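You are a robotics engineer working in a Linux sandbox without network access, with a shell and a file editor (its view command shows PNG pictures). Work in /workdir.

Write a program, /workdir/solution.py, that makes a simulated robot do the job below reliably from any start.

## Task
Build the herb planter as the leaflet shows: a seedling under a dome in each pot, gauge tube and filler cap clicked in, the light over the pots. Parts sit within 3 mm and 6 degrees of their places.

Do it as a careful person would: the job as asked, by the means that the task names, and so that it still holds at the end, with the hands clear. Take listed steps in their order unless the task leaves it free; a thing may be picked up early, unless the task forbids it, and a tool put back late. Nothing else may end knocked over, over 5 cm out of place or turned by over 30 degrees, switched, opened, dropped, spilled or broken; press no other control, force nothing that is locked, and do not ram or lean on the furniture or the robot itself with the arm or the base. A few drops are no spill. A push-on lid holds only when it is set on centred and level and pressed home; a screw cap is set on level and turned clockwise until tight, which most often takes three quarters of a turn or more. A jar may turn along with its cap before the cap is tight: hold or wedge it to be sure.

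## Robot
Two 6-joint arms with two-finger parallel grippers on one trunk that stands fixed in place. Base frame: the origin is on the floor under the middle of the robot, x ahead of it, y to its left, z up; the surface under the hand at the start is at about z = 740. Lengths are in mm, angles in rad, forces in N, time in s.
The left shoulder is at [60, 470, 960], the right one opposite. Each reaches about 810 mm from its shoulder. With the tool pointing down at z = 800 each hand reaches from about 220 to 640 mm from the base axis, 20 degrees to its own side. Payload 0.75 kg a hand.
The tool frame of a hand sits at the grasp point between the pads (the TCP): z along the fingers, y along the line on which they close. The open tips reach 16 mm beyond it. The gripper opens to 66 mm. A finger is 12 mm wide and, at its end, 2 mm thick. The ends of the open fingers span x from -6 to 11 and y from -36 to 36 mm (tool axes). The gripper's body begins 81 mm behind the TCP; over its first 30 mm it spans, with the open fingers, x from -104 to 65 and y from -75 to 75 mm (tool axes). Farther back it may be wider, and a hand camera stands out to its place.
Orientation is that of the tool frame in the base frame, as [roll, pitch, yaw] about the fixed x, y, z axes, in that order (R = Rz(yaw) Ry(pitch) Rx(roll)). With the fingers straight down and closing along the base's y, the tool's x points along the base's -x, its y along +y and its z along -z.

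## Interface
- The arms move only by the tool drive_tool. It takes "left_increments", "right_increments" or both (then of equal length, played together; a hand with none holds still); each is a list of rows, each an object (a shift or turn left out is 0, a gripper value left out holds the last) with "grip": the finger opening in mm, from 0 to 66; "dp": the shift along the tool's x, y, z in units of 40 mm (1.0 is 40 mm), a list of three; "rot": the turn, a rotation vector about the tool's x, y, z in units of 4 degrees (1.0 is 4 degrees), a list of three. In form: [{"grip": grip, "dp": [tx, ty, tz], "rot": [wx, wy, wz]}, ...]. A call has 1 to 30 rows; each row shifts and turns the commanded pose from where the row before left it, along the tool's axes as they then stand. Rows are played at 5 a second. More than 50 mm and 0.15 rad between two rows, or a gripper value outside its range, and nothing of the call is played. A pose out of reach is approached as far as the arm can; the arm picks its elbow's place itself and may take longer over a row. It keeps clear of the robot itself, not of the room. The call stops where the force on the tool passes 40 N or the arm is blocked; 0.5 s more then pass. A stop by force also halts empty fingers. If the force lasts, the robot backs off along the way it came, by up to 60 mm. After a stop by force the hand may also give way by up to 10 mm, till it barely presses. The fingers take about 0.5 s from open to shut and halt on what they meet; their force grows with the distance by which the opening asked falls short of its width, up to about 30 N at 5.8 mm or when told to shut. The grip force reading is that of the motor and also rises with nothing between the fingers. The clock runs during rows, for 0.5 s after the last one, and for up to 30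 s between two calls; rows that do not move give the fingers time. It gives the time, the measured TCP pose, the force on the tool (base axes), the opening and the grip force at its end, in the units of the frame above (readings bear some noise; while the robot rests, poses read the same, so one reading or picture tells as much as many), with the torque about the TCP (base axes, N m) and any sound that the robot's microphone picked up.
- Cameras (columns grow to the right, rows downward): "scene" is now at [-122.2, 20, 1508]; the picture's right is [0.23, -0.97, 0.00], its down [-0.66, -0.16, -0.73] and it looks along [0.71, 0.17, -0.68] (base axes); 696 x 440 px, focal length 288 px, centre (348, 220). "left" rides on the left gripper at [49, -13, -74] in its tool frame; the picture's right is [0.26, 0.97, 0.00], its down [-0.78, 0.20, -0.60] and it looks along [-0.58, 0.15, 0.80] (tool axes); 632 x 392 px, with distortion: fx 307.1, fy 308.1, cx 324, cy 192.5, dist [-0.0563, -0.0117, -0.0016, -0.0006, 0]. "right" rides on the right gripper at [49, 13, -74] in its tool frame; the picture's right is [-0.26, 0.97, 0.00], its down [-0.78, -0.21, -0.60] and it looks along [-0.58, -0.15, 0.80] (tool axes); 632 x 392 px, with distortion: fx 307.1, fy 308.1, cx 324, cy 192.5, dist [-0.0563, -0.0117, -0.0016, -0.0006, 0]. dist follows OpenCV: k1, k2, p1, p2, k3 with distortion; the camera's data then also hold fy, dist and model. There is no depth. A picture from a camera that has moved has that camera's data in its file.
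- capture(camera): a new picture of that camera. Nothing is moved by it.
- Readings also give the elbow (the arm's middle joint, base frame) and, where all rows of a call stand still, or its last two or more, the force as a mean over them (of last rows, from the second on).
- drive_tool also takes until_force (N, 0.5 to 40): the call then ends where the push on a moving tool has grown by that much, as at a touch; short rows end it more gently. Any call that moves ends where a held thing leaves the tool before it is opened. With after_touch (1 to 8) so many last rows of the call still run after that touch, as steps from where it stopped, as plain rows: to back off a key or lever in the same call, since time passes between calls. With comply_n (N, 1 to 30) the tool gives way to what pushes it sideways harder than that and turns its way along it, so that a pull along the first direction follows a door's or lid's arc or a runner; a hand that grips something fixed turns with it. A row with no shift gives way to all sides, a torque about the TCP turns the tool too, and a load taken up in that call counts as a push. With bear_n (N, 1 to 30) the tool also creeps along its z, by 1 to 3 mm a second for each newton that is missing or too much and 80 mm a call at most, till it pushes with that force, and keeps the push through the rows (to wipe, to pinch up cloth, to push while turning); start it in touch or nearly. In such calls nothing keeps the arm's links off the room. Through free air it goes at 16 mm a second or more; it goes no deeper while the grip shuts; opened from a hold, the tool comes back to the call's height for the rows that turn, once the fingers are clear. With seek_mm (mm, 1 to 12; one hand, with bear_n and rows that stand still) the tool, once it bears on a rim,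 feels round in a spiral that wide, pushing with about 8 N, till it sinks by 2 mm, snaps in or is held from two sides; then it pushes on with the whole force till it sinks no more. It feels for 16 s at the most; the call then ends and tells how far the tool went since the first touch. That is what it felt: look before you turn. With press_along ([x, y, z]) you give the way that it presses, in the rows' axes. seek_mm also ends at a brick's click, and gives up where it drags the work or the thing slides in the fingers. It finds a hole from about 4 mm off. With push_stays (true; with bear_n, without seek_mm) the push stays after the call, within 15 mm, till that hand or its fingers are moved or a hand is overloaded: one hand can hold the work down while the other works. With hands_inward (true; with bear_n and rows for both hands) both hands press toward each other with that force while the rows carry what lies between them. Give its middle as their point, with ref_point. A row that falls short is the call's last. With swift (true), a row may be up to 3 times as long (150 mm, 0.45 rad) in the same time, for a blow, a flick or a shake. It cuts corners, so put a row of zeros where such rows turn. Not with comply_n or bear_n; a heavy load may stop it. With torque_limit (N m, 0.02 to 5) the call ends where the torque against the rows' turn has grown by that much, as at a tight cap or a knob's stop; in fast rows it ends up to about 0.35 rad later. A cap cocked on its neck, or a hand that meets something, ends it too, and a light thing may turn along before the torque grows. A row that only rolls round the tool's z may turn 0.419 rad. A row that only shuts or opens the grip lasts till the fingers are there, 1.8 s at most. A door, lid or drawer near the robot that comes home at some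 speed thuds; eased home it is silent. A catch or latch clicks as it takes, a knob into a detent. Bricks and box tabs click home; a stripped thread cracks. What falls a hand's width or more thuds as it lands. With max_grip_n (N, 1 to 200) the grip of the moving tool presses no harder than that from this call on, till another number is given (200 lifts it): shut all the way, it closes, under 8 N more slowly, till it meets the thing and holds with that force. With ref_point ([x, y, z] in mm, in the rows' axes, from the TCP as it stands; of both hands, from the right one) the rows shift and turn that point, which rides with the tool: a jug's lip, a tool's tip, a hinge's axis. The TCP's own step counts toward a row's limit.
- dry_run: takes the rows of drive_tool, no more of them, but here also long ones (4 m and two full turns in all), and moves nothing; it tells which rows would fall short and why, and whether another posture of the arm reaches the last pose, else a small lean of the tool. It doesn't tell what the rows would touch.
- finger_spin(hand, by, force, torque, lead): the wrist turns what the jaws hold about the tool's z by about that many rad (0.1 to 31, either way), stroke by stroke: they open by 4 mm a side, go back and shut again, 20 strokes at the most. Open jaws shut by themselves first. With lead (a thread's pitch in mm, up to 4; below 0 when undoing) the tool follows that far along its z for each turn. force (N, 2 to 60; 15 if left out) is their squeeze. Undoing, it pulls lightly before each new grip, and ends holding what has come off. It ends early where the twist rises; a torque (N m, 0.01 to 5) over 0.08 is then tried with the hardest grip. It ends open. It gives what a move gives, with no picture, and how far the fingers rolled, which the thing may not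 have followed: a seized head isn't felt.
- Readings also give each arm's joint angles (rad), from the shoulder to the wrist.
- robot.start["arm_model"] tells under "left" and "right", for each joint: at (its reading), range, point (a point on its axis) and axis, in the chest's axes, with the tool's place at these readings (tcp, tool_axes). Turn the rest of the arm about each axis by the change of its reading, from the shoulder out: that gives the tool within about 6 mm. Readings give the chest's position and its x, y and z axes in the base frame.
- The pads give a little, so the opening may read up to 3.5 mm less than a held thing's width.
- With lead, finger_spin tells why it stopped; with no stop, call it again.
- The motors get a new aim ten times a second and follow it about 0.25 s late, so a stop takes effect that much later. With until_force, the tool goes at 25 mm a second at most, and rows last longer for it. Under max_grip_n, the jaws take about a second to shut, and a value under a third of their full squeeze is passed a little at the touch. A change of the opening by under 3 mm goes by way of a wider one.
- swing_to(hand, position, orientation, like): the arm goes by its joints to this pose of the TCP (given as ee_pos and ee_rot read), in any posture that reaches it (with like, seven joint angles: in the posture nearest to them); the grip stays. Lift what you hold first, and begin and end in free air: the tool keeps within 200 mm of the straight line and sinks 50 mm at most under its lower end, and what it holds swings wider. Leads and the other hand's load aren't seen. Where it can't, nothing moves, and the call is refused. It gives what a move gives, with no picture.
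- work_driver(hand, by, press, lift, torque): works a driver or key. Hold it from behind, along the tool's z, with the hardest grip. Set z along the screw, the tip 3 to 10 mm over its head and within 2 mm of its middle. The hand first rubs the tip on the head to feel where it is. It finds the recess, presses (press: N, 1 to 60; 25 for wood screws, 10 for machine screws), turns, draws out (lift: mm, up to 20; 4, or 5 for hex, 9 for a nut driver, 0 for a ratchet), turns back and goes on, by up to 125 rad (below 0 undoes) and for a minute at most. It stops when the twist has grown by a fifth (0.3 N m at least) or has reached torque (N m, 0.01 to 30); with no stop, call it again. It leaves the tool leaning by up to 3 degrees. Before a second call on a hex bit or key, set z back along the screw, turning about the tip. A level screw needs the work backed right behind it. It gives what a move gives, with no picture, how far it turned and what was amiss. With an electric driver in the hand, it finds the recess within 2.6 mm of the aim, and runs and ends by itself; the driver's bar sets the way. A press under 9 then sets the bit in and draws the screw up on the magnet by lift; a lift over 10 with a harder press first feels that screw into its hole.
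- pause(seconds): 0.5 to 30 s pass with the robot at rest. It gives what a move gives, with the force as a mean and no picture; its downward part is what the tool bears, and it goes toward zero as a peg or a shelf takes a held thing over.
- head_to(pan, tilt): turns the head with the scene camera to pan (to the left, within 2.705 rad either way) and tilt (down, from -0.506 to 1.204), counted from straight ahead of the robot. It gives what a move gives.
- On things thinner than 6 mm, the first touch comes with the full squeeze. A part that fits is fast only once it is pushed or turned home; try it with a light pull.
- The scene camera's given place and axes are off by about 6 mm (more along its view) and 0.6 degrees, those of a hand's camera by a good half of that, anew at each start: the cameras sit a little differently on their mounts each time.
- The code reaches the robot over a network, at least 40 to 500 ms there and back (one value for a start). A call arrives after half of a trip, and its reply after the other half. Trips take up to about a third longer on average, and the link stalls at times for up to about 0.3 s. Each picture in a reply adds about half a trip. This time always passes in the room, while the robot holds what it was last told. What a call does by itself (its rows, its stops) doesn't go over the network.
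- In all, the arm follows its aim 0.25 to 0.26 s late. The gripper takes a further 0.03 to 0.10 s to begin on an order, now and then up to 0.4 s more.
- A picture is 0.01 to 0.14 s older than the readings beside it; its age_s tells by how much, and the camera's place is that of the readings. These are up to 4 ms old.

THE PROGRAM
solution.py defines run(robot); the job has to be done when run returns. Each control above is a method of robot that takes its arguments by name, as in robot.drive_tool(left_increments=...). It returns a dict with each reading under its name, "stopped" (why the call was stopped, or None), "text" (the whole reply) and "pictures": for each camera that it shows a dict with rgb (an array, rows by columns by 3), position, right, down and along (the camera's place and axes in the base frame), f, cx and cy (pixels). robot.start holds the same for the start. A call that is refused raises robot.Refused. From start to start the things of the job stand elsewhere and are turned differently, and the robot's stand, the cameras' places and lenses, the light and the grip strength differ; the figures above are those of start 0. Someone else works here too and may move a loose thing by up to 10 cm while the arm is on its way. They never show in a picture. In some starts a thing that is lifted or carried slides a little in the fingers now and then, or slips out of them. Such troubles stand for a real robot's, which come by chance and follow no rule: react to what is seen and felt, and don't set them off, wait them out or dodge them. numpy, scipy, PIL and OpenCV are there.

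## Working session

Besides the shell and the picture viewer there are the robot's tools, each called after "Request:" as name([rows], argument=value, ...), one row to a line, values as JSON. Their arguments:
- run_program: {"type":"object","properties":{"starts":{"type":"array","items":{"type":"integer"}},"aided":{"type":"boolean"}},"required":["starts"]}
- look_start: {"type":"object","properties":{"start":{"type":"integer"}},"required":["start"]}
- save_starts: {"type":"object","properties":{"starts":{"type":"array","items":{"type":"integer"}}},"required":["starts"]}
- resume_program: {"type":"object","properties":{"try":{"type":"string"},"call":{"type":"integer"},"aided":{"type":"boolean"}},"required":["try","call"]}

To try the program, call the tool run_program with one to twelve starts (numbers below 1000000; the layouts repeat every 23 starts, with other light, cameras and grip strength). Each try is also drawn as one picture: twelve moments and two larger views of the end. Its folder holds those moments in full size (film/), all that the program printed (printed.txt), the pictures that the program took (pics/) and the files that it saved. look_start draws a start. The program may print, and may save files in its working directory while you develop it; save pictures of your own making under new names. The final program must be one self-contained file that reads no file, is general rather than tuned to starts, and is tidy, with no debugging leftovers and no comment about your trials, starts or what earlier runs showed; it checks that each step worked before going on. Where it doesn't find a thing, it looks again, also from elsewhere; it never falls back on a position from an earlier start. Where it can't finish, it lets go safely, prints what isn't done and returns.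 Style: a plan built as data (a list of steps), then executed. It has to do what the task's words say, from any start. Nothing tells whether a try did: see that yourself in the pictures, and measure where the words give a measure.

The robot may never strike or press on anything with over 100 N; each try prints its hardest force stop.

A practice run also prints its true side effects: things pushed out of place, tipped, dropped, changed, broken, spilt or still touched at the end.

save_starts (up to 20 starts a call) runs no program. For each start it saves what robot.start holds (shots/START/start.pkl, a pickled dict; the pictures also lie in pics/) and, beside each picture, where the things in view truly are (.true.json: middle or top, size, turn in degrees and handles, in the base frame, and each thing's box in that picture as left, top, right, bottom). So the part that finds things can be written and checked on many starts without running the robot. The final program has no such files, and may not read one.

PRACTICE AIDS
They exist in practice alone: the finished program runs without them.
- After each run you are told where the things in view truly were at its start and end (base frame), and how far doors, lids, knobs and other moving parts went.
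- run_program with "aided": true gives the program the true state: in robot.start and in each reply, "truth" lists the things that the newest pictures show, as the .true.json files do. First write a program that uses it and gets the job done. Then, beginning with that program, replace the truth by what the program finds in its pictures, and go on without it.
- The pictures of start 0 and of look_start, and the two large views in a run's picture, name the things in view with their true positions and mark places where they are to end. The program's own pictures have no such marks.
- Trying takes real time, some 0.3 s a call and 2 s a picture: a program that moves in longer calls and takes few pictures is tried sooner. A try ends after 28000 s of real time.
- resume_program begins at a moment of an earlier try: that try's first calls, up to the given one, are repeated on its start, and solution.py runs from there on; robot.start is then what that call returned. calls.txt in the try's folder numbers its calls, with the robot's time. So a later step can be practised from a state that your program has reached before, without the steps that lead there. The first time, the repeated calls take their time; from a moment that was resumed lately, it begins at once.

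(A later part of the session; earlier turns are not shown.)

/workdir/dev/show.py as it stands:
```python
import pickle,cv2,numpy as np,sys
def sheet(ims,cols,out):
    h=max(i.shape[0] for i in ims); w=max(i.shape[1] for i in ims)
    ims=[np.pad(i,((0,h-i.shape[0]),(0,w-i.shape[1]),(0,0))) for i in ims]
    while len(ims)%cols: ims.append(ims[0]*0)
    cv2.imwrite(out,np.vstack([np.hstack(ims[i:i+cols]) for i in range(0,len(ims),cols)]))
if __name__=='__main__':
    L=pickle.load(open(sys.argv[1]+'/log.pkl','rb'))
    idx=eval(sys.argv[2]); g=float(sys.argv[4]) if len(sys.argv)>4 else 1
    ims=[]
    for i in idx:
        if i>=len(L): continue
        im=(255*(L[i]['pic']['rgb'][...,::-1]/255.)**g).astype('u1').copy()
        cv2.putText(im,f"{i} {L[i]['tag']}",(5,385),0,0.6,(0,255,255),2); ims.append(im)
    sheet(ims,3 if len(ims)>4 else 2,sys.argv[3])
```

```bash
cd /workdir/dev; cat src/70_arm.py src/75_plan.py src/80_planning.py
```

```text
# ---------------------------------------------------------------- an arm

OPEN = 66.0
SPAN = 590.0
STIFFNESS = 1000 * np.array([43, 265, 227, 10.4, 37, 10.4])
FRICTION = 3.5
PLAY = np.array([8, 32, 14, 11, 13, 11]) / 1000


def wrist_of(poses):
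    return poses[..., :3, 3] - HAND * poses[..., :3, 2]


def between(start, end, share):
    return start @ motion(share * step_of(invert(start) @ end))


class Arm:
    """One arm. Its poses are true ones; the readings and the command follow from the calibration.

    load is the thing in its fingers, hold that thing's pose in the tool's axes, and width the gap on it.
    """

    def __init__(self, robot, side):
        self.robot, self.side, self.width, self.clicked = robot, side, 0.0, False
        self.load = self.hold = self.gripped = self.route = self.view = None
        self.take(robot.start)
        self.command = self.reading
        self.calibration = Calibration(side, invert(self.reading) @ View(robot.start["pictures"][side]).given)

    def take(self, reply):
        attitude = Rotation.from_euler("xyz", reply[f"{self.side}_ee_rot"]).as_matrix()
        self.reading = frame(reply[f"{self.side}_ee_pos"], attitude)
        self.gap, self.push = reply[f"{self.side}_finger_gap"], reply[f"{self.side}_contact_force"][2]
        if self.load:
            self.load.pose = self.pose @ self.hold

    @property
    def pose(self):
        return self.calibration.true_pose(self.reading)

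    @property
    def emptied(self):
        return bool(self.load) and self.gap < self.width / 2

    def miss(self, pose):
        """How far the foot of the load, or else the TCP, is from where it would be at a true pose of the tool."""
        return ((self.pose - pose) @ (self.hold if self.load else np.eye(4)))[:3, 3]

    def look(self):
        self.view = View(self.robot.capture(camera=self.side)["pictures"][self.side], self.calibration, self.gap)
        return self.view

    def drive(self, commands, grip=None, rest=1, **options):
        """Plays one row for each commanded pose, and then some that stand still."""
        rows, last = [], self.command
        for command in list(commands) + [commands[-1] if len(commands) else last] * rest:
            step, last = step_of(invert(last) @ command), command
            rows.append({"dp": (step[3:] / 40).tolist(), "rot": (step[:3] / (4 * DEG)).tolist()})
        if grip is not None:
            rows[0]["grip"] = float(np.clip(grip, 0, OPEN))
        reply = self.robot.drive_tool(**{f"{self.side}_increments": rows}, **options)
        self.take(reply)
        self.command = self.reading if reply["stopped"] or "out of reach" in reply["text"] else last
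        for sound in re.findall("snap|pop", reply["text"]):
            self.clicked = sound == "snap"
        if self.emptied:
            raise Trouble(f"the {self.load.shape.name} slipped out")
        if reply["stopped"]:
            raise Trouble(f"the {self.side} hand stopped: {reply['stopped']}")

    def ease(self, command, pace, **options):
        """Takes the command straight to a pose close by, in rows of about pace mm."""
        step = step_of(invert(self.command) @ command)
        count = int(np.clip(max(length(step[3:]), 200 * length(step[:3])) / pace + 2, 2, 26))
        self.drive([self.command @ motion(step * (k + 1) / count) for k in range(count)], **options)

    def aim_for(self, pose):
        """The joint angles to command for a true pose close by, if each joint goes on lagging as it does now."""
        command, reading, wanted = inverse(self.side, np.array([self.command, self.reading, self.calibration.reading_for(pose)]))
        return command + wrapped(wanted - reading)

    def nudge(self, pose, height):
        """Goes to a height over a true pose close by. Every joint arrives as in a descent, with its play taken up."""
        start, aim = inverse(self.side, self.command), self.aim_for(raised(pose, height))
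        falling = np.subtract(*inverse(self.side, np.array([raised(pose, -1), pose])))
        back = aim - PLAY * np.where(falling > -1e-4, 1, -1)
        count = 2 + int(min(np.abs(wrapped(back - start)).max() / 0.025, 20))
        joints = [*np.linspace(start, start + wrapped(back - start), count + 1)[1:], *(back + share * (aim - back) for share in (0.5, 0.8, 1))]
        self.drive([forward(self.side, own)[0] for own in joints])

    def hangs(self, pose, height, tolerance):
        return length((self.miss(pose) - height * UP) * (1, 1, 0.3)) < tolerance

    def heed(self, pose, height):
        if self.push > 8 and self.miss(pose)[2] > height + 2:
            raise Trouble(f"something is in the way of the {self.side} hand")

    def settle(self, pose, height, tolerance):
        """Nudges the tool till it hangs straight over a true pose."""
        miss = 0 * UP
        for gain in (1.0, 0.9, 0.7, 0.6, 0.5, 0.6, 0.5):
            self.nudge(frame((1 - gain) * miss) @ pose, height)
            self.heed(pose, height)
            miss = self.miss(pose) - height * UP
            if self.hangs(pose, height, tolerance):
                break

    def lower(self, pose, height, tolerance=math.inf):
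        """Goes straight down to a height over a true pose, stopping at anything that it meets."""
        start = self.miss(pose)[2]
        for stage in np.linspace(start, height, 2 + int(abs(start - height) / 15))[1:]:
            self.ease(forward(self.side, self.aim_for(raised(pose, stage)))[0], 4)
            self.heed(pose, stage)
            log("lowered", self.miss(raised(pose, stage)))
        if not self.hangs(pose, height, tolerance):
            self.settle(pose, height, tolerance)

    def within_reach(self, pose):
        out = wrist_of(pose) - SHOULDER[self.side]
        return frame(-out * max(0, 1 - SPAN / length(out))) @ pose

    def way(self, poses):
        """Poses close together along a way through the given ones, which goes by the joints in between."""
        joints = [inverse(self.side, pose) for pose in poses]
        result = []
        for start, end, first, last in zip(poses, poses[1:], joints, joints[1:]):
            count = 2 + int(max(np.abs(last - first).max() / 0.04, length(end[:3, 3] - start[:3, 3]) / 12))
            for share in np.arange(1, count + 1) / count:
                if np.abs(last - first)[[0, 3, 5]].max() < 0.3:
                    result.append(between(start, end, share))
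                else:
                    pose = forward(self.side, first + share * (last - first))[0]
                    result.append(self.within_reach(raised(pose, start[2, 3] + share * (end - start)[2, 3] - pose[2, 3])))
        return result

    def follow(self, poses, grip=None, pace=None):
        """Goes through the true poses, easing in and out; pace is the longest row in mm."""
        pace = pace or (30 if self.load else 42)
        commands = [self.command] + self.way([self.command] + [self.calibration.reading_for(pose) for pose in poses])
        steps = np.array([step_of(invert(a) @ b) for a, b in zip(commands, commands[1:])])
        marks = np.r_[0, np.cumsum(np.maximum(np.linalg.norm(steps[:, 3:], axis=1), 320 * np.linalg.norm(steps[:, :3], axis=1)))] / pace
        calls = 1 + int(marks[-1] / 25)
        count = 3 + int(marks[-1] / calls + 0.999)
        speeds = np.minimum(np.minimum(np.arange(1, count + 1), np.arange(count, 0, -1)), 3.0)
        for call in range(calls):
            places = np.interp((call + np.cumsum(speeds) / speeds.sum()) * marks[-1] / calls, marks, np.arange(len(marks)))
            indices = np.minimum(places.astype(int), len(steps) - 1)
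            self.drive([commands[i] @ motion((place - i) * steps[i]) for i, place in zip(indices, places)], grip)

    def bent(self, force):
        """The change of the command by which the soft joints push the tool straight down with a force."""
        joints = inverse(self.side, self.reading)
        pose, axes = forward(self.side, joints)
        torques = axes.T @ np.r_[np.cross(pose[:3, 3], UP), UP] * -force
        return forward(self.side, joints + torques / STIFFNESS)[0] @ invert(pose)

    def rise(self, height):
        """Goes straight up after a descent, first taking up the joints' friction."""
        start = self.bent(-2 * FRICTION) @ self.command
        shares = np.linspace(0, 1, 3 + int(height / 7))[1:]
        self.drive([between(self.command, start, 0.5), start] + [self.within_reach(raised(start, share * height)) for share in shares])

    def touch(self, depth, force=3.0):
        """Creeps down till the load bears on something, and gives the command at which it just rests there."""
        start, height = self.command, self.reading[2, 3]
        down = (forward(self.side, self.aim_for(raised(self.pose, -depth)))[0] - start)[:3, 3] / depth
        for _ in range(4):
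            before = self.reading[2, 3]
            rows = min(30, 7 + int((depth - height + before) / 1.8))
            self.drive([], rest=rows, bear_n=force, press_along=(down @ start[:3, :3]).tolist())
            if height - self.reading[2, 3] > depth - 8 or before - self.reading[2, 3] < 7:
                break
        rest = frame(down * (height - self.reading[2, 3])) @ start
        self.command = raised(rest, -force - 2)
        return rest

    def press(self, rest, force):
        """Presses straight down from the command at which the load rests, and gives the one at which it then does."""
        height = self.reading[2, 3]
        self.ease(self.bent(force) @ rest, 3, rest=3)
        return raised(rest, min(0, self.reading[2, 3] - height))

    def grip(self, gap, **options):
        self.drive([], gap, rest=3, **options)

    def reset(self):
        """Gives the arm an absolute aim in free air, so that its command is known again."""
        aim = self.within_reach(raised(self.reading, 15))
        orientation = Rotation.from_matrix(aim[:3, :3]).as_euler("xyz").tolist()
        self.take(self.robot.swing_to(hand=self.side, position=aim[:3, 3].tolist(), orientation=orientation))
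        self.command = aim
# ---------------------------------------------------------------- the plan

# A step sets one part on the part of an earlier step; seat is its pose in that part's frame. The other lengths are
# heights over the seat: at clear it is free of everything, at entry it meets a narrow rim, and where there is no such
# rim it is let go at drop and centres itself. A part that clicks is pressed till the click is heard.
Step = namedtuple("Step", "name shape on seat clear entry drop clicks", defaults=(0, 0, False))

PLAN = [
    Step("deck", DECK, "trough", upright(0, 0, 52), clear=11, entry=8),
    Step("float", FLOAT, "deck", upright(*GAUGE, -47), clear=68, entry=67),
    Step("filler cap", CAP, "deck", upright(*FILLER, 12.1), clear=9, entry=8, clicks=True),
    Step("gauge tube", TUBE, "deck", upright(*GAUGE, 12.5), clear=30, entry=7.6, clicks=True),
    *(Step(f"pot {n}", POT, "deck", upright(*at, -29), clear=44, drop=5) for n, at in enumerate(HOLES, 1)),
    *(Step(f"seedling {n}", SEEDLING, f"pot {n}", upright(0, 0, 3), clear=51, drop=10) for n in range(1, 5)),
    *(Step(f"dome {n}", DOME, f"pot {n}", upright(0, 0, 45), clear=30, entry=8) for n in range(1, 5)),
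    Step("post", POST, "deck", upright(*SOCKET, PLATE), clear=25, entry=24.5),
    Step("lamp", LAMP, "post", upright(0, 0, 107), clear=24, entry=23),
]
# ---------------------------------------------------------------- choosing grasps and ways

TIP, PAD = 15.0, 2.0
STAND = np.array([195.0, 845.0])


def hand_points(gap):
    """Points over a hand in the tool's axes, and how much room each of them needs."""
    sections = np.array([(-76, -21, 21, 6, 30), (-52, -26, 29, 6, 30), (-36, -18, 20, 4, 25), (-20, -12, 16, 2, 17),
                         (0, -6, 12, 0, 8), (TIP, -5, 10, 0, 2)])
    parts = []
    for z in (TIP, 10, 4, -3, -11, -20, -28, -36, -44, -52, -64, -76):
        x0, x1, y0, y1 = (np.interp(z, sections[:, 0], column) for column in sections[:, 1:].T)
        parts += [lattice(np.linspace(x0, x1, 4), sign * (gap / 2 + np.array([y0, y1])), [z]) for sign in (1, -1)]
    boxes = (((-22, 22, 4), (-78, 78, 11), (-103, -77, 2)), ((38, 70, 3), (-30, 30, 4), (-102, -72, 2)),
             ((-112, -40, 5), (-24, 24, 4), (-141, -94, 3)), ((-35, 35, 3), (-35, 35, 3), (-235, -125, 4)))
    points = np.vstack(parts + [lattice(*(np.linspace(*axis) for axis in box)) for box in boxes])
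    return points, np.interp(points[:, 2], (-70, -10, TIP), (6, 2, 0))


def room_for(points, things, floor=TABLE):
    """How far each point is from the table, from the robot's own stand and from the nearest of the things."""
    flat = points.reshape(-1, 3)
    room = np.minimum(flat[:, 2] - floor, (flat[:, ::2] - STAND).max(1))
    low, high = flat.min(0), flat.max(0)
    for thing in things:
        if length(thing.middle - np.clip(thing.middle, low, high)) < thing.shape.radius + 30:
            local = carry(invert(thing.pose), flat)
            near = np.flatnonzero(((local > thing.shape.low - 30) & (local < thing.shape.high + 30)).all(1))
            room[near] = np.minimum(room[near], thing.shape.distance(local[near]))
    return room.reshape(points.shape[:-1])


def placed(poses, points):
    return points @ poses[:, :3, :3].transpose(0, 2, 1) + poses[:, None, :3, 3]


def excess(values, limit, unit):
    return (np.maximum(values - limit, 0) / unit) ** 2


def strain(arm, poses):
    """How awkward each tool pose is for the arm; infinite beyond its limits."""
    span = np.linalg.norm(wrist_of(poses) - SHOULDER[arm.side], axis=-1)
    joints = inverse(arm.side, poses) - arm.calibration.values[:6]
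    lean, roll, bend = joints[..., 1], np.abs(joints[..., [3, 5]]).max(-1), joints[..., 4]
    cost = excess(span, 545, 35) + excess(lean, 1.1, 0.08) + excess(-bend, -0.6, 0.25) + excess(roll, 0.5, 2.5) + excess(-span, -260, 40)
    return np.where((span < SPAN) & (span > 170) & (lean < 1.21) & (bend > 0.17) & (bend < 2.05) & (roll < 2.95), cost, np.inf)


def crowding(poses, gap, things, rises=(0,)):
    """How tight it is for the hand at each pose and straight above it; infinite where it would touch."""
    points, needs = hand_points(gap)
    points = placed(poses, points)
    room = np.min([(room_for(points + rise * UP, things) - needs).min(1) for rise in rises], 0)
    return np.where(room > 0, excess(-room, -6, 4), np.inf)


class Grip(namedtuple("Grip", "at width headings", defaults=((0,),))):
    """Where the pads take a part, how thick it is there, and which ways the hand may head in its frame."""

    def grasp(self, heading, tilt, bite):
        return tool_pose(self.at, heading * DEG, tilt * DEG) @ frame((-PAD, 0, bite - TIP))


GRIPS = {
    TROUGH: [Grip((0, side * 62.5, 44), 3, (0, 180)) for side in (1, -1)],
    DECK: [Grip((*SOCKET, 29), 25.4, (0, 180))],
    POT: [Grip((0, 0, 49.5), 49.4)],
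    SEEDLING: [Grip((0, 0, 52), 32.4)],
    DOME: [Grip((0, 0, 24), 42.8)],
    TUBE: [Grip((0, 0, 45), 17)],
    CAP: [Grip((0, 0, 14.5), 34.4)],
    FLOAT: [Grip((0, 0, 81), 5.5)],
    POST: [Grip((0, 0, 95), 16)],
    LAMP: [Grip((0, 0, 14), 25.6, (-90, 90)), Grip((0, 0, 23), 25.6, (0, 180))],
}
TILTS = (-45, -20, -10, 0, 8, 16, 24, 32, 39, 45, 50, 53, 56, 59)
Route = namedtuple("Route", "cost thing arm grip grasp start end final", defaults=(False,))


def turns_of(shape, free=False):
    """The turns about its own axis that leave a part as it is; with free, any turns."""
    step = 15 * DEG if free or shape.round else shape.period
    return np.array([turned(z=angle) for angle in np.arange(0, 2 * math.pi - 1e-6, step)])


def best_turns(arm, poses, grasps, gap, things, rise):
    """For each grasp, which of a part's like poses suits the arm best, and at what cost."""
    tools = poses[None] @ grasps[:, None]
    costs = np.maximum(strain(arm, tools), strain(arm, raised(tools, rise)))
    costs[np.abs(tools[..., 2, 1]) > 0.2] = np.inf
    possible = np.isfinite(costs)
    if possible.any():
        costs[possible] += crowding(tools[possible], gap, things, (0, 14, 32))
    return costs.min(1), poses[costs.argmin(1)]


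def find_route(arms, others, thing, ends, rise=40.0):
    """The arm and grasp that best take a thing from where it is to one of the end poses, among the other things."""
    starts, routes = thing.pose @ turns_of(thing.shape), []
    for arm, grip in itertools.product(arms, GRIPS[thing.shape]):
        choices = lattice(grip.headings, TILTS, [7.0] if tilt_of(thing.pose) < 0.5 else [7.0, 2.0])
        grasps = np.array([grip.grasp(*choice) for choice in choices])
        costs, picks = best_turns(arm, starts, grasps, min(grip.width + 14, OPEN), others, 40.0)
        costs += np.where(choices[:, 1] > 0, choices[:, 1] / 22, np.minimum(choices[:, 1] / -10, 3)) ** 2 + 2 * (choices[:, 2] < 7)
        able = np.isfinite(costs)
        if able.any():
            placing, places = best_turns(arm, ends, grasps[able], grip.width + 8, others, rise)
            routes += [Route(cost, thing, arm, grip, *rest) for cost, *rest in zip(costs[able] + placing, grasps[able], picks[able], places)]
    return cheapest(routes)


def cheapest(routes):
    return min((route for route in routes if route and route.cost < np.inf), key=lambda route: route.cost, default=None)


def find_outlook(arm, world, points, like, distances=(150, 190, 240), skip=()):
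    """A tool pose, turned much like a given one, from which the hand's camera has a clear view of the points."""
    middle, heading = points.mean(0), math.atan2(-like[0, 1], like[1, 1])
    mount = arm.calibration.mount
    choices = lattice(np.arange(-180, 180, 20), (-10, 5, 20, 35), distances)
    poses = np.array([tool_pose(middle, heading + swing * DEG, tilt * DEG) @ frame(-carry(mount, np.array([0, -0.27, 0.96]) * distance))
                      for swing, tilt, distance in choices])
    costs = strain(arm, poses) + (choices[:, 0] / 60) ** 2 + (choices[:, 1] / 25) ** 2 + (choices[:, 2] - distances[0]) / 50
    things, rated = world.without(arm.load), []
    for index in np.argsort(costs):
        if costs[index] >= min(rated, default=(np.inf,))[0]:
            break
        cost = costs[index] + crowding(raised(poses[index, None], -15), OPEN, things)[0]
        if cost < np.inf:
            eye = (poses[index] @ mount)[:3, 3]
            hidden = [thing.hides(points, eye) for thing in things if thing not in skip and length(thing.middle - middle) < thing.shape.radius + 150]
            rated.append((cost + 12 * np.any(hidden + [np.zeros(len(points))], 0).mean(), index))
    return poses[min(rated)[1]] if rated else None


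def find_way(arm, world, goal, gap, descent=24):
    """Poses that lead the hand and its load up, over the things, and down to the goal."""
    start, points = arm.pose, hand_points(gap)[0][::2]
    if arm.load:
        points = np.vstack([points, carry(arm.hold, arm.load.shape.skin)])
    near = length(goal[:3, 3] - start[:3, 3]) < 130
    floor = TABLE + max((thing.shape.high[2] for thing in world.lost), default=0)
    for height in np.arange(min(start[2, 3], goal[2, 3]), 1150, 12):
        ends = [arm.within_reach(raised(pose, max(least, height - pose[2, 3]))) for pose, least in ((start, 0), (goal, descent))]
        room = room_for(placed(np.array(ends[:1] + arm.way(ends)), points), world.without(arm.load), floor)
        if room.min() > (16 if near else 32):
            break
    return ends + [goal]


# ---------------------------------------------------------------- choosing places

RELAY = 3.0
SMALL = (POT, SEEDLING, DOME, TUBE, CAP, FLOAT)
FOOTPRINT = Shape("footprint", [TROUGH.prisms[0]], ())


def reach_cost(side, points):
    """The cost of the lean that an arm needs to work at each point."""
    distance = np.linalg.norm(points[..., :2] - SHOULDER[side][:2], axis=-1)
    return np.where(distance < 705, excess(distance, 530, 100) + excess(-distance, -260, 40), np.inf)


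def nearest_side(point):
    return min(SHOULDER, key=lambda side: length(point - SHOULDER[side]))


def glide(start, end, count=9):
    """Poses from one on the table to another, shifted and turned evenly."""
    turning = wrapped(yaw_of(end) - yaw_of(start))
    return np.array([upright(*(start + share * (end - start))[:3, 3], yaw_of(start) + share * turning) for share in np.linspace(0, 1, count)])


def find_spots(world, thing, sides, kept=()):
    """Free spots where a part can stand within reach of the given arms, best first."""
    spots, size = world.spots(15, 45), thing.shape.high[:2].max()
    solid = [Thing(FOOTPRINT, other.pose) if other.shape is TROUGH else other for other in world.without(thing) if other.shape is not TRAY]
    room = np.min([other.distance(spots + 10 * UP) for other in solid + list(kept)], 0) - size
    rims = np.min([np.abs(TRAY.prisms[1].distance(carry(invert(tray.pose), spots) + 1000 * UP)) for tray in world.all(TRAY)], 0, initial=np.inf)
    costs = sum(reach_cost(side, spots) for side in sides) + excess(-room, -50, 14) + np.linalg.norm(spots - thing.middle, axis=1) / 400
    costs[(room < 18) | (rims < size + 8)] = np.inf
    while costs.min() < np.inf:
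        spot = spots[costs.argmin()]
        costs[np.linalg.norm(spots - spot, axis=1) < 50] = np.inf
        yield frame(spot)


def routes_aside(arms, world, thing, sides, kept=(), stances=(np.eye(4),)):
    """Routes that set a part down on free spots."""
    for spot, stance in itertools.product(itertools.islice(find_spots(world, thing, sides, kept), 7), stances):
        ends = spot @ turns_of(thing.shape, free=True) @ stance
        if stance[2, 2] < 0.5:
            ends = (ends[:, None] @ turns_of(thing.shape)).reshape(-1, 4, 4)
        route = find_route(arms, world.without(thing), thing, ends)
        if route:
            yield route


def find_rest(arm, world):
    """A pose on the table in which the arm can leave its load as it holds it, or else the one it came from."""
    for spot in itertools.islice(find_spots(world, arm.load, [arm.side]), 7):
        ends = spot @ turns_of(arm.load.shape, free=True)
        cost, end = best_turns(arm, ends, invert(arm.hold)[None], arm.gap + 8, world.without(arm.load), 40.0)
        if cost[0] < np.inf:
            return end[0]
    return arm.route.start


def find_move(arms, world, parts, ends, rise):
    """The next move toward getting one of the parts to one of the end poses, by way of the table if that is easier."""
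    best = cheapest(find_route(arms, world.without(part), part, ends, rise) for part in parts)
    best, detours = best and best._replace(final=True), []
    for part in parts if not best or best.cost > 2 * RELAY else ():
        for sides in dict.fromkeys((nearest_side(part.middle), side) for side in SHOULDER if reach_cost(side, ends[0, :3, 3]) < np.inf):
            for first in routes_aside(arms, world, part, sides):
                second = find_route(arms, world.without(part), Thing(part.shape, first.end), ends, rise)
                best = cheapest([best, second and first._replace(cost=first.cost + RELAY + second.cost)])
                detours.append(first)
    for part in parts if not best else ():
        lying = [stance for stance in part.shape.stances if abs(stance[2, 2]) < 0.5] if part.pose[2, 2] < -0.5 else []
        detours += routes_aside(arms, world, part, [nearest_side(part.middle)], stances=lying)
    return best or cheapest(detours) or find_clearing(arms, world, parts)


def find_clearing(arms, world, parts):
    """A route that takes away what stands closest to one of the parts."""
    pairs = [(length(other.middle - part.middle), other) for part in parts for other in world.loose(*SMALL) if other not in parts]
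    for distance, other in sorted(pairs, key=lambda pair: pair[0]):
        kept = [Thing(FOOTPRINT, part.pose @ turned(z=angle)) for part in parts for angle in (0, 90 * DEG)]
        route = distance < 140 and cheapest(routes_aside(arms, world, other, [nearest_side(other.middle)], kept))
        if route:
            return route
    return None


def seats_on(trough):
    seats = {"trough": trough}
    for step in PLAN:
        seats[step.name] = seats[step.on] @ step.seat
    return seats


def find_sites(world):
    """For each turn of the trough, the pose where it suits the arms best, with the cost and the parts in its way."""
    trough = world.first(TROUGH)
    grid = lattice(np.arange(290, 600, 12), np.arange(-200, 200, 12), np.arange(0, 360, 15))
    poses = np.array([trough.pose] + [upright(x, y, TABLE, yaw * DEG) for x, y, yaw in grid])
    turning = wrapped(np.arctan2(poses[:, 1, 0], poses[:, 0, 0]) - yaw_of(trough.pose))
    costs, seats = RELAY * (np.arange(len(poses)) > 0) + turning**2, seats_on(poses)
    for step in PLAN:
        points = placed(seats[step.name], np.array([GRIPS[step.shape][0].at]))[:, 0]
        parts = np.array([thing.middle for thing in world.all(step.shape)] or [trough.middle])
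        costs += np.min([reach_cost(side, points) + 1.5 * RELAY * (np.linalg.norm((parts - shoulder)[:, :2], axis=1) > 720).mean()
                         for side, shoulder in SHOULDER.items()], 0)
    small = world.all(*SMALL)
    fixed = [thing for thing in world.without(trough) if thing not in small]
    outline, sites = FOOTPRINT.prisms[0].ring(8, 8)[0][::2], {None: (costs[0], trough.pose, [])}
    least = min(15, room_for(carry(trough.pose, outline), fixed, -np.inf).min() - 1)
    for index in np.argsort(costs[1:]) + 1:
        if costs[index] >= min(site[0] for site in sites.values()) + 8:
            break
        way, yaw = glide(trough.pose, poses[index]), grid[index - 1, 2]
        if costs[index] >= sites.get(yaw, (np.inf,))[0] or world.inland(carry(way[-1], outline)).min() < 15:
            continue
        if room_for(carry(way[-1], outline), fixed, -np.inf).min() > 15 and room_for(placed(way, outline), fixed, -np.inf).min() > least:
            in_way = [thing for thing in small
                      if FOOTPRINT.distance(placed(np.linalg.inv(way[1:]), thing.middle[None]) * (1, 1, 0) + 10 * UP).min() < thing.shape.radius * 0.6 + 14]
            if costs[index] + RELAY * len(in_way) < sites.get(yaw, (np.inf,))[0]:
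                sites[yaw] = (costs[index] + RELAY * len(in_way), poses[index], in_way)
    return sorted(sites.values(), key=lambda site: site[0])


def find_siting_move(arms, world):
    """The next move toward having the trough where the arms can fill it, or None if it is there."""
    trough, rated = world.first(TROUGH), []
    for cost, pose, in_way in find_sites(world):
        others, seats = [thing for thing in world.without(trough) if thing not in in_way], seats_on(pose)
        for step in (step for step in PLAN if step.shape not in SMALL):
            for part in world.all(step.shape):
                route = find_route(arms, [], part, seats[step.name] @ turns_of(step.shape))
                cost += route.cost if route else 20
        route = None
        if pose is not trough.pose:
            kept = [Thing(FOOTPRINT, own) for own in glide(trough.pose, pose)]
            aside = [next(routes_aside(arms, world, thing, [nearest_side(thing.middle)], kept), None) for thing in in_way]
            slide = find_route(arms, others, trough, pose[None], 10)
            if not slide or not all(aside):
                continue
            route, cost = cheapest(aside) or slide, cost + slide.cost
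        rated.append((cost, route))
    return min(rated, key=lambda pair: pair[0])[1]
```

```bash
cd /workdir/dev; cat src/90_build.py
```

```text
# ---------------------------------------------------------------- doing the job

# Where each hand looks from at first: x, y toward the other side, z, heading and tilt in degrees.
SURVEY = {
    "right": [(350, 0, 980, 40, 10), (370, -110, 1000, 110, -15), (460, -70, 980, 70, 15), (320, -80, 1000, 10, -15),
              (260, -210, 1030, 10, -10), (500, -170, 990, 70, 0), (470, -290, 980, -40, -10), (540, -370, 980, 40, -10),
              (440, -530, 1010, 110, -15), (370, -400, 1030, 20, -25)],
    "left": [(310, -180, 1040, 10, -20), (320, -50, 990, 10, -10), (400, -100, 980, 70, 10), (440, -140, 1010, 130, -25),
             (410, -360, 1050, 30, -25), (540, -440, 1020, -50, -20), (450, -450, 990, -30, -15), (400, -380, 980, -85, 5)]}
PARKED = (170, -560, 1020, -30, 0)
HEAD = [(0.0, 0.85), (0.25, 0.75), (-0.25, 0.75)]
TRIES = 12
IN_HAND = np.array([1.5 * DEG, 4 * DEG, 1.0 * DEG, 2.0, 0.4, 2.0])


def sided(side, x, y, z, heading, tilt):
    return tool_pose((x, SENSE[side] * y, z), SENSE[side] * heading * DEG, tilt * DEG)


class Builder:
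    def __init__(self, robot):
        self.robot, self.world = robot, World()
        self.arms = [Arm(robot, side) for side in SURVEY]
        self.head_poses = itertools.cycle(HEAD)

    # ------------------------------------------------------------ moving and looking

    def park(self, arm):
        parked = sided(arm.side, *PARKED)
        if length(arm.miss(parked)) > 60:
            arm.follow(find_way(arm, self.world, parked, arm.gap, 0))

    def go(self, arm, goal, gap=None):
        if goal is None:
            raise Trouble(f"the {arm.side} hand has no place to look from")
        for other in self.arms:
            if other is not arm:
                self.park(other)
        arm.follow(find_way(arm, self.world, goal, max(gap or 0, arm.gap)), gap)
        arm.heed(goal, 0)

    def look_round(self, point):
        """Pictures from three sides of all that lies round a point."""
        arm, views = next(arm for arm in self.arms if arm.side == nearest_side(point)), []
        out, points = point - SHOULDER[arm.side], circle(point[2], 65, 8, point)
        for swing in (-80, 0, 80):
            like = tool_pose(point, math.atan2(out[1], out[0]) + swing * DEG)
            self.go(arm, find_outlook(arm, self.world, points, like, (290, 330, 380)), OPEN)
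            views.append(arm.look())
        return views

    def find_lost(self):
        """Looks for what is not where it was, close by at first and then all over the table. Tells if all is found."""
        world = self.world
        while world.lost:
            thing = world.lost[0]
            last = world.ground(thing.middle[None])[0]
            for point in [last, *sorted(world.spots(190, 30), key=lambda spot: length(spot - last))]:
                world.review(self.look_round(point + 20 * UP), point, 170)
                if thing not in world.lost:
                    break
            else:
                print(f"The {thing.shape.name} is nowhere to be seen.")
                return False
        return True

    def confirm(self, view, thing, shift=8.0):
        """Makes sure that a thing is where it is thought to be."""
        before = thing.pose
        if self.world.refit([view], thing, shift).rating < SEEN and self.world.refit([view], thing, 30.0).rating < SURE:
            self.world.lose(thing)
            raise Trouble(f"the {thing.shape.name} is not where it was")
        if np.abs(carry(thing.pose, thing.shape.skin) - carry(before, thing.shape.skin)).max() > shift + 6:
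            raise Trouble(f"the {thing.shape.name} has moved")

    def fit_load(self, arm, view):
        """Finds how the load sits between the fingers: as it was gripped, or else wherever it has slid to."""
        fits = []
        for hold, spread in ((arm.gripped, IN_HAND), (arm.hold, IN_HAND * (2, 4, 2, 4, 1, 4))):
            if not fits or fits[0].rating < SURE:
                arm.load.pose = view.tool @ hold
                fits.append(best_fit(arm.load, [view], self.world.things, spread, view.tool))
        fit = fits[-1] if fits[-1].rating > fits[0].rating + 0.1 else fits[0]
        fit.update()
        arm.hold = invert(view.tool) @ arm.load.pose
        return fit

    def look_at(self, arm, thing, like, points=None):
        """A picture of a thing, or of some points of it, from close by."""
        points = carry(thing.pose, thing.shape.skin[::5] if points is None else points)
        distances = np.array([150, 190, 240]) + 0.6 * np.ptp(points, axis=0).max()
        self.go(arm, find_outlook(arm, self.world, points, like, distances, [thing]))
        return arm.look()

    def peek(self, arm, guide, seat, clear):
        """A tool pose with the load near its seat, from which the camera has a good view of the guide."""
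        tool, view, rated = raised(seat, clear + 22) @ invert(arm.hold), copy.copy(arm.view), []
        view.gap, view.layers = arm.gap, {}
        ahead, side = np.cross(tool[:3, 1], UP), tool[:3, 1] * (1, 1, 0)
        size = 30 + arm.load.shape.radius / 3
        load, others = Thing(arm.load.shape, tool), self.world.without(arm.load)
        for back, across, up in lattice((-1, 0, 1, 2), (-2, -1, 0, 1, 2), (0, 0.8)) * size:
            pose = frame(across * side - back * ahead + up * UP) @ tool
            load.pose = pose @ arm.hold
            points = np.vstack([carry(pose, hand_points(arm.gap)[0]), carry(load.pose, load.shape.skin)])
            if strain(arm, pose) < np.inf and room_for(points, others).min() > 14:
                view.reading = arm.calibration.reading_for(pose)
                view.update()
                outline = Outline(view, guide, others + [load])
                if len(outline.points) > 10:
                    rated.append((outline.doubt(raised(seat, clear)[:3, 3]) + 10 / len(outline.points) + length([back, across, up]) / (12 * size), pose))
        return min(rated, key=lambda pair: pair[0], default=(0, tool))[1]

    # ------------------------------------------------------------ handling

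    def pick(self, route):
        arm, thing, grip = route.arm, route.thing, route.grip
        thing.pose = route.start
        self.confirm(self.look_at(arm, thing, thing.pose @ route.grasp, circle(0, 12) + grip.at), thing)
        above = carry(thing.pose, thing.shape.skin)[:, 2].max() - carry(thing.pose, grip.at)[2] + 20
        self.go(arm, raised(thing.pose @ route.grasp, above + 4), min(grip.width + 15, OPEN))
        arm.nudge(thing.pose @ route.grasp, above)
        self.confirm(arm.look(), thing, 3.0)
        tool = thing.pose @ route.grasp
        arm.settle(tool, above - 7, 2.0)
        arm.lower(tool, 0, 1.5)
        arm.grip(0)
        if not -4.5 < arm.gap - grip.width < 2.5:
            arm.grip(max(arm.gap, grip.width) + 10)
            raise Trouble(f"the fingers missed the {thing.shape.name}")
        arm.load, arm.width, arm.hold = thing, arm.gap, invert(arm.pose) @ thing.pose
        arm.hold[1, 3] -= carry(arm.hold, grip.at)[1]
        arm.gripped, arm.route = arm.hold, route
        if thing.shape is not TROUGH:
            arm.rise(30)

    def release(self, arm, grip):
        thing, arm.load = arm.load, None
        arm.grip(grip.width + 8)
        arm.rise(min(60, carry(thing.pose, thing.shape.skin)[:, 2].max() - arm.pose[2, 3] + 30))
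        arm.reset()

    def put_down(self, arm, grip, end):
        thing = arm.load
        self.go(arm, raised(end, 20) @ invert(arm.hold))
        self.fit_load(arm, arm.look())
        arm.nudge(end @ invert(arm.hold), 16)
        arm.lower(end @ invert(arm.hold), 6, 3.0)
        arm.ease(arm.touch(5), 2)
        self.release(arm, grip)
        thing.pose = frame(thing.pose[:3, 3] * (1, 1, 0) + end[2, 3] * UP, end[:3, :3])

    def slide(self, arm, grip, end):
        trough, tool = arm.load, end @ invert(arm.hold)
        arm.follow(raised(glide(trough.pose, end), 8) @ invert(arm.hold), pace=8)
        arm.nudge(tool, 0)
        arm.ease(arm.reading, 3)
        self.release(arm, grip._replace(width=10))
        trough.pose = upright(*trough.pose[:2, 3], TABLE, yaw_of(trough.pose))
        self.confirm(self.look_at(arm, trough, tool), trough, 30.0)

    def fit_lean(self, views, guide):
        """The post has play in its socket, so what goes on it has to follow its lean."""
        if guide.shape is POST:
            best_fit(guide, views, self.world.things, spread_of(0.3, 0.3, 1.0, 1.0))

    def sight(self, arm, step, seat, first=False):
        """Looks at the load and at the planter, and gives the tool's pose for a seat in its guide's frame."""
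        view, guide = arm.look(), self.world.built[step.on]
        self.fit_load(arm, view)
        if first:
            self.confirm(view, self.world.base, 3.0)
        else:
            self.world.refit([view], self.world.base, 1.0, 90)
        self.fit_lean([view], guide)
        return guide.pose @ seat @ invert(arm.hold)

    def insert(self, step, route):
        arm, guide = route.arm, self.world.built[step.on]
        seat = invert(guide.pose) @ raised(route.end, -step.drop)
        self.go(arm, self.peek(arm, guide if step.shape is LAMP else self.world.base, guide.pose @ seat, step.clear))
        tool = self.sight(arm, step, seat, first=True)
        self.go(arm, raised(tool, step.clear + 16))
        arm.clicked = False
        for aside in (0 * UP, 0 * UP, *circle(0, 1.0, 5)):
            arm.nudge(tool, step.clear + 10)
            tool = self.sight(arm, step, seat)
            if self.seat(arm, step, frame(aside) @ tool):
                break
            arm.rise(step.clear + 16 - arm.miss(tool)[2])
        else:
            raise Trouble(f"the {step.name} does not go into its seat")
        self.release(arm, route.grip)
        route.thing.pose = guide.pose @ seat
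        if step.clicks and not arm.clicked:
            raise Trouble(f"the {step.name} has popped out")

    def seat(self, arm, step, tool):
        """Brings the load down into its seat, and tells whether it got there. It is pressed hard only in the hole."""
        if step.entry < step.clear - 5:
            arm.settle(tool, step.clear + 4, 1.5)
            arm.lower(tool, *((step.drop + 12, 1.8) if step.drop else (step.entry + 4.5, 0.7)))
        else:
            arm.settle(tool, step.entry + 4.5, 0.7)
        if step.drop:
            arm.lower(tool, step.drop)
            return True

        def home():
            return arm.clicked if step.clicks else arm.miss(tool)[2] < 3.5

        rest, gentle = arm.touch(step.entry + 5), np.clip(200 / length(arm.hold[:3, 3]), 3, 8)
        log("touched", arm.miss(tool))
        for force in (gentle, 10, 16, 22, 27) if step.clicks else (gentle, 8):
            miss = arm.miss(tool)
            if home() or length(miss[:2]) > 6 or (force > gentle and miss[2] > step.entry - 3.5):
                break
            rest = arm.press(rest, force)
            log("pressed", force, arm.miss(tool))
            if 8 < arm.miss(tool)[2] < miss[2] - 4:
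                arm.ease(rest, 4)
                rest = arm.touch(arm.miss(tool)[2])
                log("touched on", arm.miss(tool))
        done = home()
        arm.ease(arm.bent(9) @ rest if arm.clicked else rest, 4)
        log("rested", arm.miss(tool))
        return done or home()

    def faulty(self, views, parts, looseness=1.0):
        """The steps whose parts the pictures do not show in their seats, each with its part's rating."""
        world, faults = self.world, {}
        world.refit(views, world.base, 3.0)
        for step, thing in parts:
            self.fit_lean(views, world.built[step.on])
            rating, sits = world.fit_seated(views, step, thing, looseness)
            if not sits:
                faults[step.name] = rating
        return faults

    def verify(self, views, parts):
        """Counts the parts as built in, unless closer looks too show them out of their seats."""
        world, faults = self.world, self.faulty(views, parts)
        for step, thing in parts:
            if step.name in faults:
                thing.pose = world.built[step.on].pose @ step.seat
                fault = self.faulty(self.look_round(thing.middle), [(step, thing)], 2.0)
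                if fault:
                    world.built.pop(step.name, None)
                    if fault[step.name] < SURE:
                        world.lose(thing)
                    raise Trouble(f"the {step.name} is not in its seat")
            world.built[step.name] = thing

    def free_hands(self):
        """Gets the hands clear after a trouble, setting down what they still hold."""
        for arm in self.arms:
            if arm.load:
                with contextlib.suppress(Trouble):
                    arm.drive([], rest=3)
            if arm.emptied:
                self.world.lose(arm.load)
                arm.load = None
            if arm.load and arm.load.shape is TROUGH:
                self.release(arm, arm.route.grip)
            elif arm.reading[2, 3] < 960:
                arm.rise(40)
                arm.reset()
            if arm.load:
                self.put_down(arm, arm.route.grip, find_rest(arm, self.world))

    # ------------------------------------------------------------ the steps

    def survey(self):
        """Looks the table over with the head and both hands."""
        self.world, views = World(), []
        for arm in self.arms:
            arm.calibration = Calibration(arm.side, arm.calibration.given_mount)
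            arm.follow([sided(arm.side, *PARKED)], OPEN)
        pan, tilt = next(self.head_poses)
        self.robot.head_to(pan=pan, tilt=tilt)
        overview = View(self.robot.capture(camera="scene")["pictures"]["scene"])
        for arm in self.arms:
            for spot in SURVEY[arm.side]:
                arm.follow([sided(arm.side, *spot)])
                views.append(arm.look())
            arm.follow([sided(arm.side, *PARKED)])
        self.world.survey(overview, views)
        return True

    def site_trough(self):
        """Makes one move toward having the trough within good reach, and tells whether it is there."""
        route = find_siting_move(self.arms, self.world)
        if route:
            show_route(route)
            self.pick(route)
            (self.slide if route.thing.shape is TROUGH else self.put_down)(route.arm, route.grip, route.end)
        return route is None

    def advance(self, step):
        """Makes one move toward a step, and tells whether the step is done."""
        if step.name in self.world.built:
            return True
        seat = self.world.built[step.on].pose @ step.seat
        ends = raised(seat, step.drop) @ turns_of(step.shape)
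        route = find_move(self.arms, self.world, self.world.loose(step.shape), ends, step.clear + 16 - step.drop)
        if not route:
            raise Trouble(f"no grasp takes the {step.name} to its seat")
        show_route(route)
        self.pick(route)
        if not route.final:
            self.put_down(route.arm, route.grip, route.end)
            return False
        self.insert(step, route)
        self.verify([self.look_at(route.arm, route.thing, route.thing.pose @ route.grasp)], [(step, route.thing)])
        return True

    def in_order(self):
        """The plan's steps; of like ones, those first that lie farthest from the arm on the parts' side."""
        for shape, steps in itertools.groupby(PLAN, lambda step: step.shape):
            shoulder = SHOULDER[nearest_side(np.mean([thing.middle for thing in self.world.all(shape) or [self.world.base]], 0))]
            seats = seats_on(self.world.built["trough"].pose)
            yield from sorted(steps, key=lambda step: -length(seats[step.name][:3, 3] - shoulder))

    def inspect(self):
        """Looks once more at the outer parts of the finished planter."""
        built = self.world.built
        parts = [(step, built[step.name]) for step in PLAN if step.name in built and step.shape in (CAP, TUBE, DOME, LAMP)]
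        self.verify(self.look_round(built["deck"].middle + 30 * UP), parts)
        return True

    def withdraw(self):
        self.free_hands()
        for arm in self.arms:
            self.park(arm)
        return True

    def work(self, move, *arguments):
        """Repeats a move till it tells that it is done, clearing up after each trouble."""
        troubled = False
        for _ in range(TRIES):
            try:
                if troubled:
                    self.free_hands()
                    troubled = False
                if move != self.withdraw and not self.find_lost():
                    break
                if move(*arguments):
                    return True
            except (Trouble, self.robot.Refused) as trouble:
                print(f"Trying again, since {trouble}.")
                log("TROUBLE", trouble)
                troubled = True
        return False

    def undone(self):
        return [step.name for step in PLAN if step.name not in self.world.built]

    def build(self):
        """Works through the plan, and once more if the last look finds fault with a part."""
        for _ in range(2):
            if not all(self.work(self.advance, step) for step in self.in_order()):
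                break
            if self.work(self.inspect) and not self.undone():
                break


def run(robot):
    builder = Builder(robot)
    if builder.work(builder.survey):
        builder.work(builder.site_trough)
        builder.build()
    builder.work(builder.withdraw)
    print("Not done: " + ", ".join(builder.undone()) if builder.undone() else "The planter is built.")
```

```bash
cd /workdir/dev; cp -r src src_old5; cat sm.sh tr.sh vs.py sv.py ends.py; ls /workdir/runs | tail -15; grep -n -A14 "route.*filler cap True" /workdir/runs/033_start62*/trace.txt | head -5; sed -n '/route.*filler cap True/,/CHECKPOINT gauge tube/p' /workdir/runs/033_start62*/trace.txt | grep -E "touched|pressed|rested|snap|pop|bear" | cut -c1-200
```

```text
#!/bin/bash
# sm.sh RUN : short summary of each start of a run
for d in /workdir/runs/$1*; do echo "== $(basename $d) $(grep -E '^[0-9]+ [0-9]+s' $d/trace.txt | tail -1 | cut -d' ' -f1,2) $(tail -1 $d/printed.txt | cut -c1-150)"
awk '/^[0-9]/{n=$1} /CHECKPOINT/{last=$2$3; if (t>1) printf "  [%s touches %d]\n", last, t; t=0} /touched/{t++} /TROUBLE|FAILED|reviewed|stopped|False$|heard: [^s]/{print "  " n, "after " last ":", $0}' $d/trace.txt | tr -s ' ' | cut -c1-${2:-220}; done
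#!/bin/bash
# tr.sh RUN from to
f=$(ls -d /workdir/runs/$1*|head -1)/trace.txt
awk -v a=$2 -v b=$3 '/^[0-9]/{n=$1} n>=a&&n<=b' $f | sed 's/stops so far: [0-9]*, the hardest at [0-9]* N//; s/(the readings are from after the stop)//; s/press_along/pa/' | awk '/^    miss/{printf " %s",$0; next}{printf "\n%s",$0}END{print ""}' | tr -s ' ' | cut -c1-${4:-330}
import sys,cv2,glob
from show import sheet
run=glob.glob(f'/workdir/runs/{sys.argv[1]}*')[0]
ims=[]
for n in sys.argv[2:]:
    im=cv2.imread(f'{run}/v{int(n):04d}.jpg'); im=cv2.resize(im,None,fx=.78,fy=.78,interpolation=cv2.INTER_AREA) if len(sys.argv)>4 else im; cv2.putText(im,n,(5,20),0,.7,(0,255,0),2); ims.append(im)
sheet(ims,2 if len(ims)>2 else 1,'/tmp/v.png')
from dv import *
import json
from PIL import Image
def pic(f):
    p=json.load(open(f[:-4]+'.json')); p['rgb']=np.array(Image.open(f).convert('RGB')); return p
def load_run(run):
    fs=sorted(glob.glob(f'/workdir/runs/{run}/pics/*.png'),key=lambda f:int(f.split('/')[-1].split('_')[0]))
    fs=[f for f in fs if not f.split('/')[-1].startswith('000')][:19]
    cal={s:Calibration(s,MOUNT[s]) for s in SHOULDER}
    V=[View(pic(f)) if 'scene' in f else View(pic(f),cal[f.split('_')[-1][:-4]],66.) for f in fs]
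    return V,cal
def truth_of(layout):
    s=23+layout; return true_things(load(runof(s))[2])
if __name__=='__main__':
    run=sys.argv[1]; V,cal=load_run(run); S=truth_of(int(run.split('start')[1])%23); W=World()
    _r=World.refine
    def refine(w,*a):
        F=_r(w,*a); print('refine',[(f.thing.shape.name[:6],round(float(f.rating),2)) for f in F]); print(compare(w.things,S)); return F
    World.refine=refine
    W.survey(V[0],V[1:])
    for s in cal: print(s,cal[s].values[:12]/DEG,cal[s].values[12:15],step_of(invert(cal[s].given_mount)@cal[s].seen_mount)/np.repeat((DEG,1),3))
    sheet([draw(v,W.things) for v in V[1:11]],2,'/tmp/v.png')
import sys,glob,cv2,numpy as np
from show import sheet
ims=[]
for d in sorted(glob.glob(f'/workdir/runs/{sys.argv[1]}*')):
    im=cv2.imread(d+'/film.png'); h,w=im.shape[:2]
    f=sorted(glob.glob(d+'/film/*.png'))[-1]; im=cv2.imread(f)
    im=cv2.resize(im,(480,int(480*im.shape[0]/im.shape[1])),interpolation=cv2.INTER_AREA); cv2.putText(im,d.split('/')[-1],(5,20),0,.6,(0,255,0),2); ims.append(im)
sheet(ims,4,'/tmp/v.png')
032_start7
032_start8
032_start9
033_start46
033_start48
033_start55
033_start60
033_start61
033_start62
033_start63
033_start64
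033_start65
033_start66
033_start67
033_start68
214:    route 3.2 filler cap True right tilt 24 q [0.44, 0.86, 1.28, 0.44, 0.76, -1.1] [0.82, 0.97, 0.83, 0.0, 0.92, -0.01]
215-144 398s r 14  [ 543.9 -179.6  834.2] F [ 0.5 -0.2  1.9] gap 13.4 0.1 
216-145 capture right
217-    refit filler cap step [ 0.  0. -0.] [ 2.  -4.2  0. ] doubt [0.1 0.1 0. ] [0.3 0.2 0.8] rating 0.99 seen 55 vs truth 
218-146 402s r 9  [ 557.3 -173.   793.7] F [ 1.1 -0.5  1.2] gap 49.5 0.0 
162 438s r 14 {'bear_n': 3.0, 'press_along': [0.4, -0.06, 0.92]} [508.1  12.3 836.8] F [-1.2 -1.5  4.1] gap 32.5 33.3 
    touched [2.1 2.  6. ]
    pressed 8.0 [-0.5 -1.6  1.5]
164 444s r 8  [506.1   9.3 830.9] F [-0.5 -0.3 10.3] gap 32.5 32.7 heard: snap
    pressed 10 [-0.2 -1.5  0.1]
    rested [-0.2 -1.6  0.2]
191 504s r 14 {'bear_n': 3.0, 'press_along': [-0.02, -0.05, 1.0]} [283.2   3.5 862.5] F [-0.5 -2.2  4.1] gap 15.8 32.6 heard: snap
    touched [0.4 0.7 1.3]
    rested [0.4 0.7 1.2]
```

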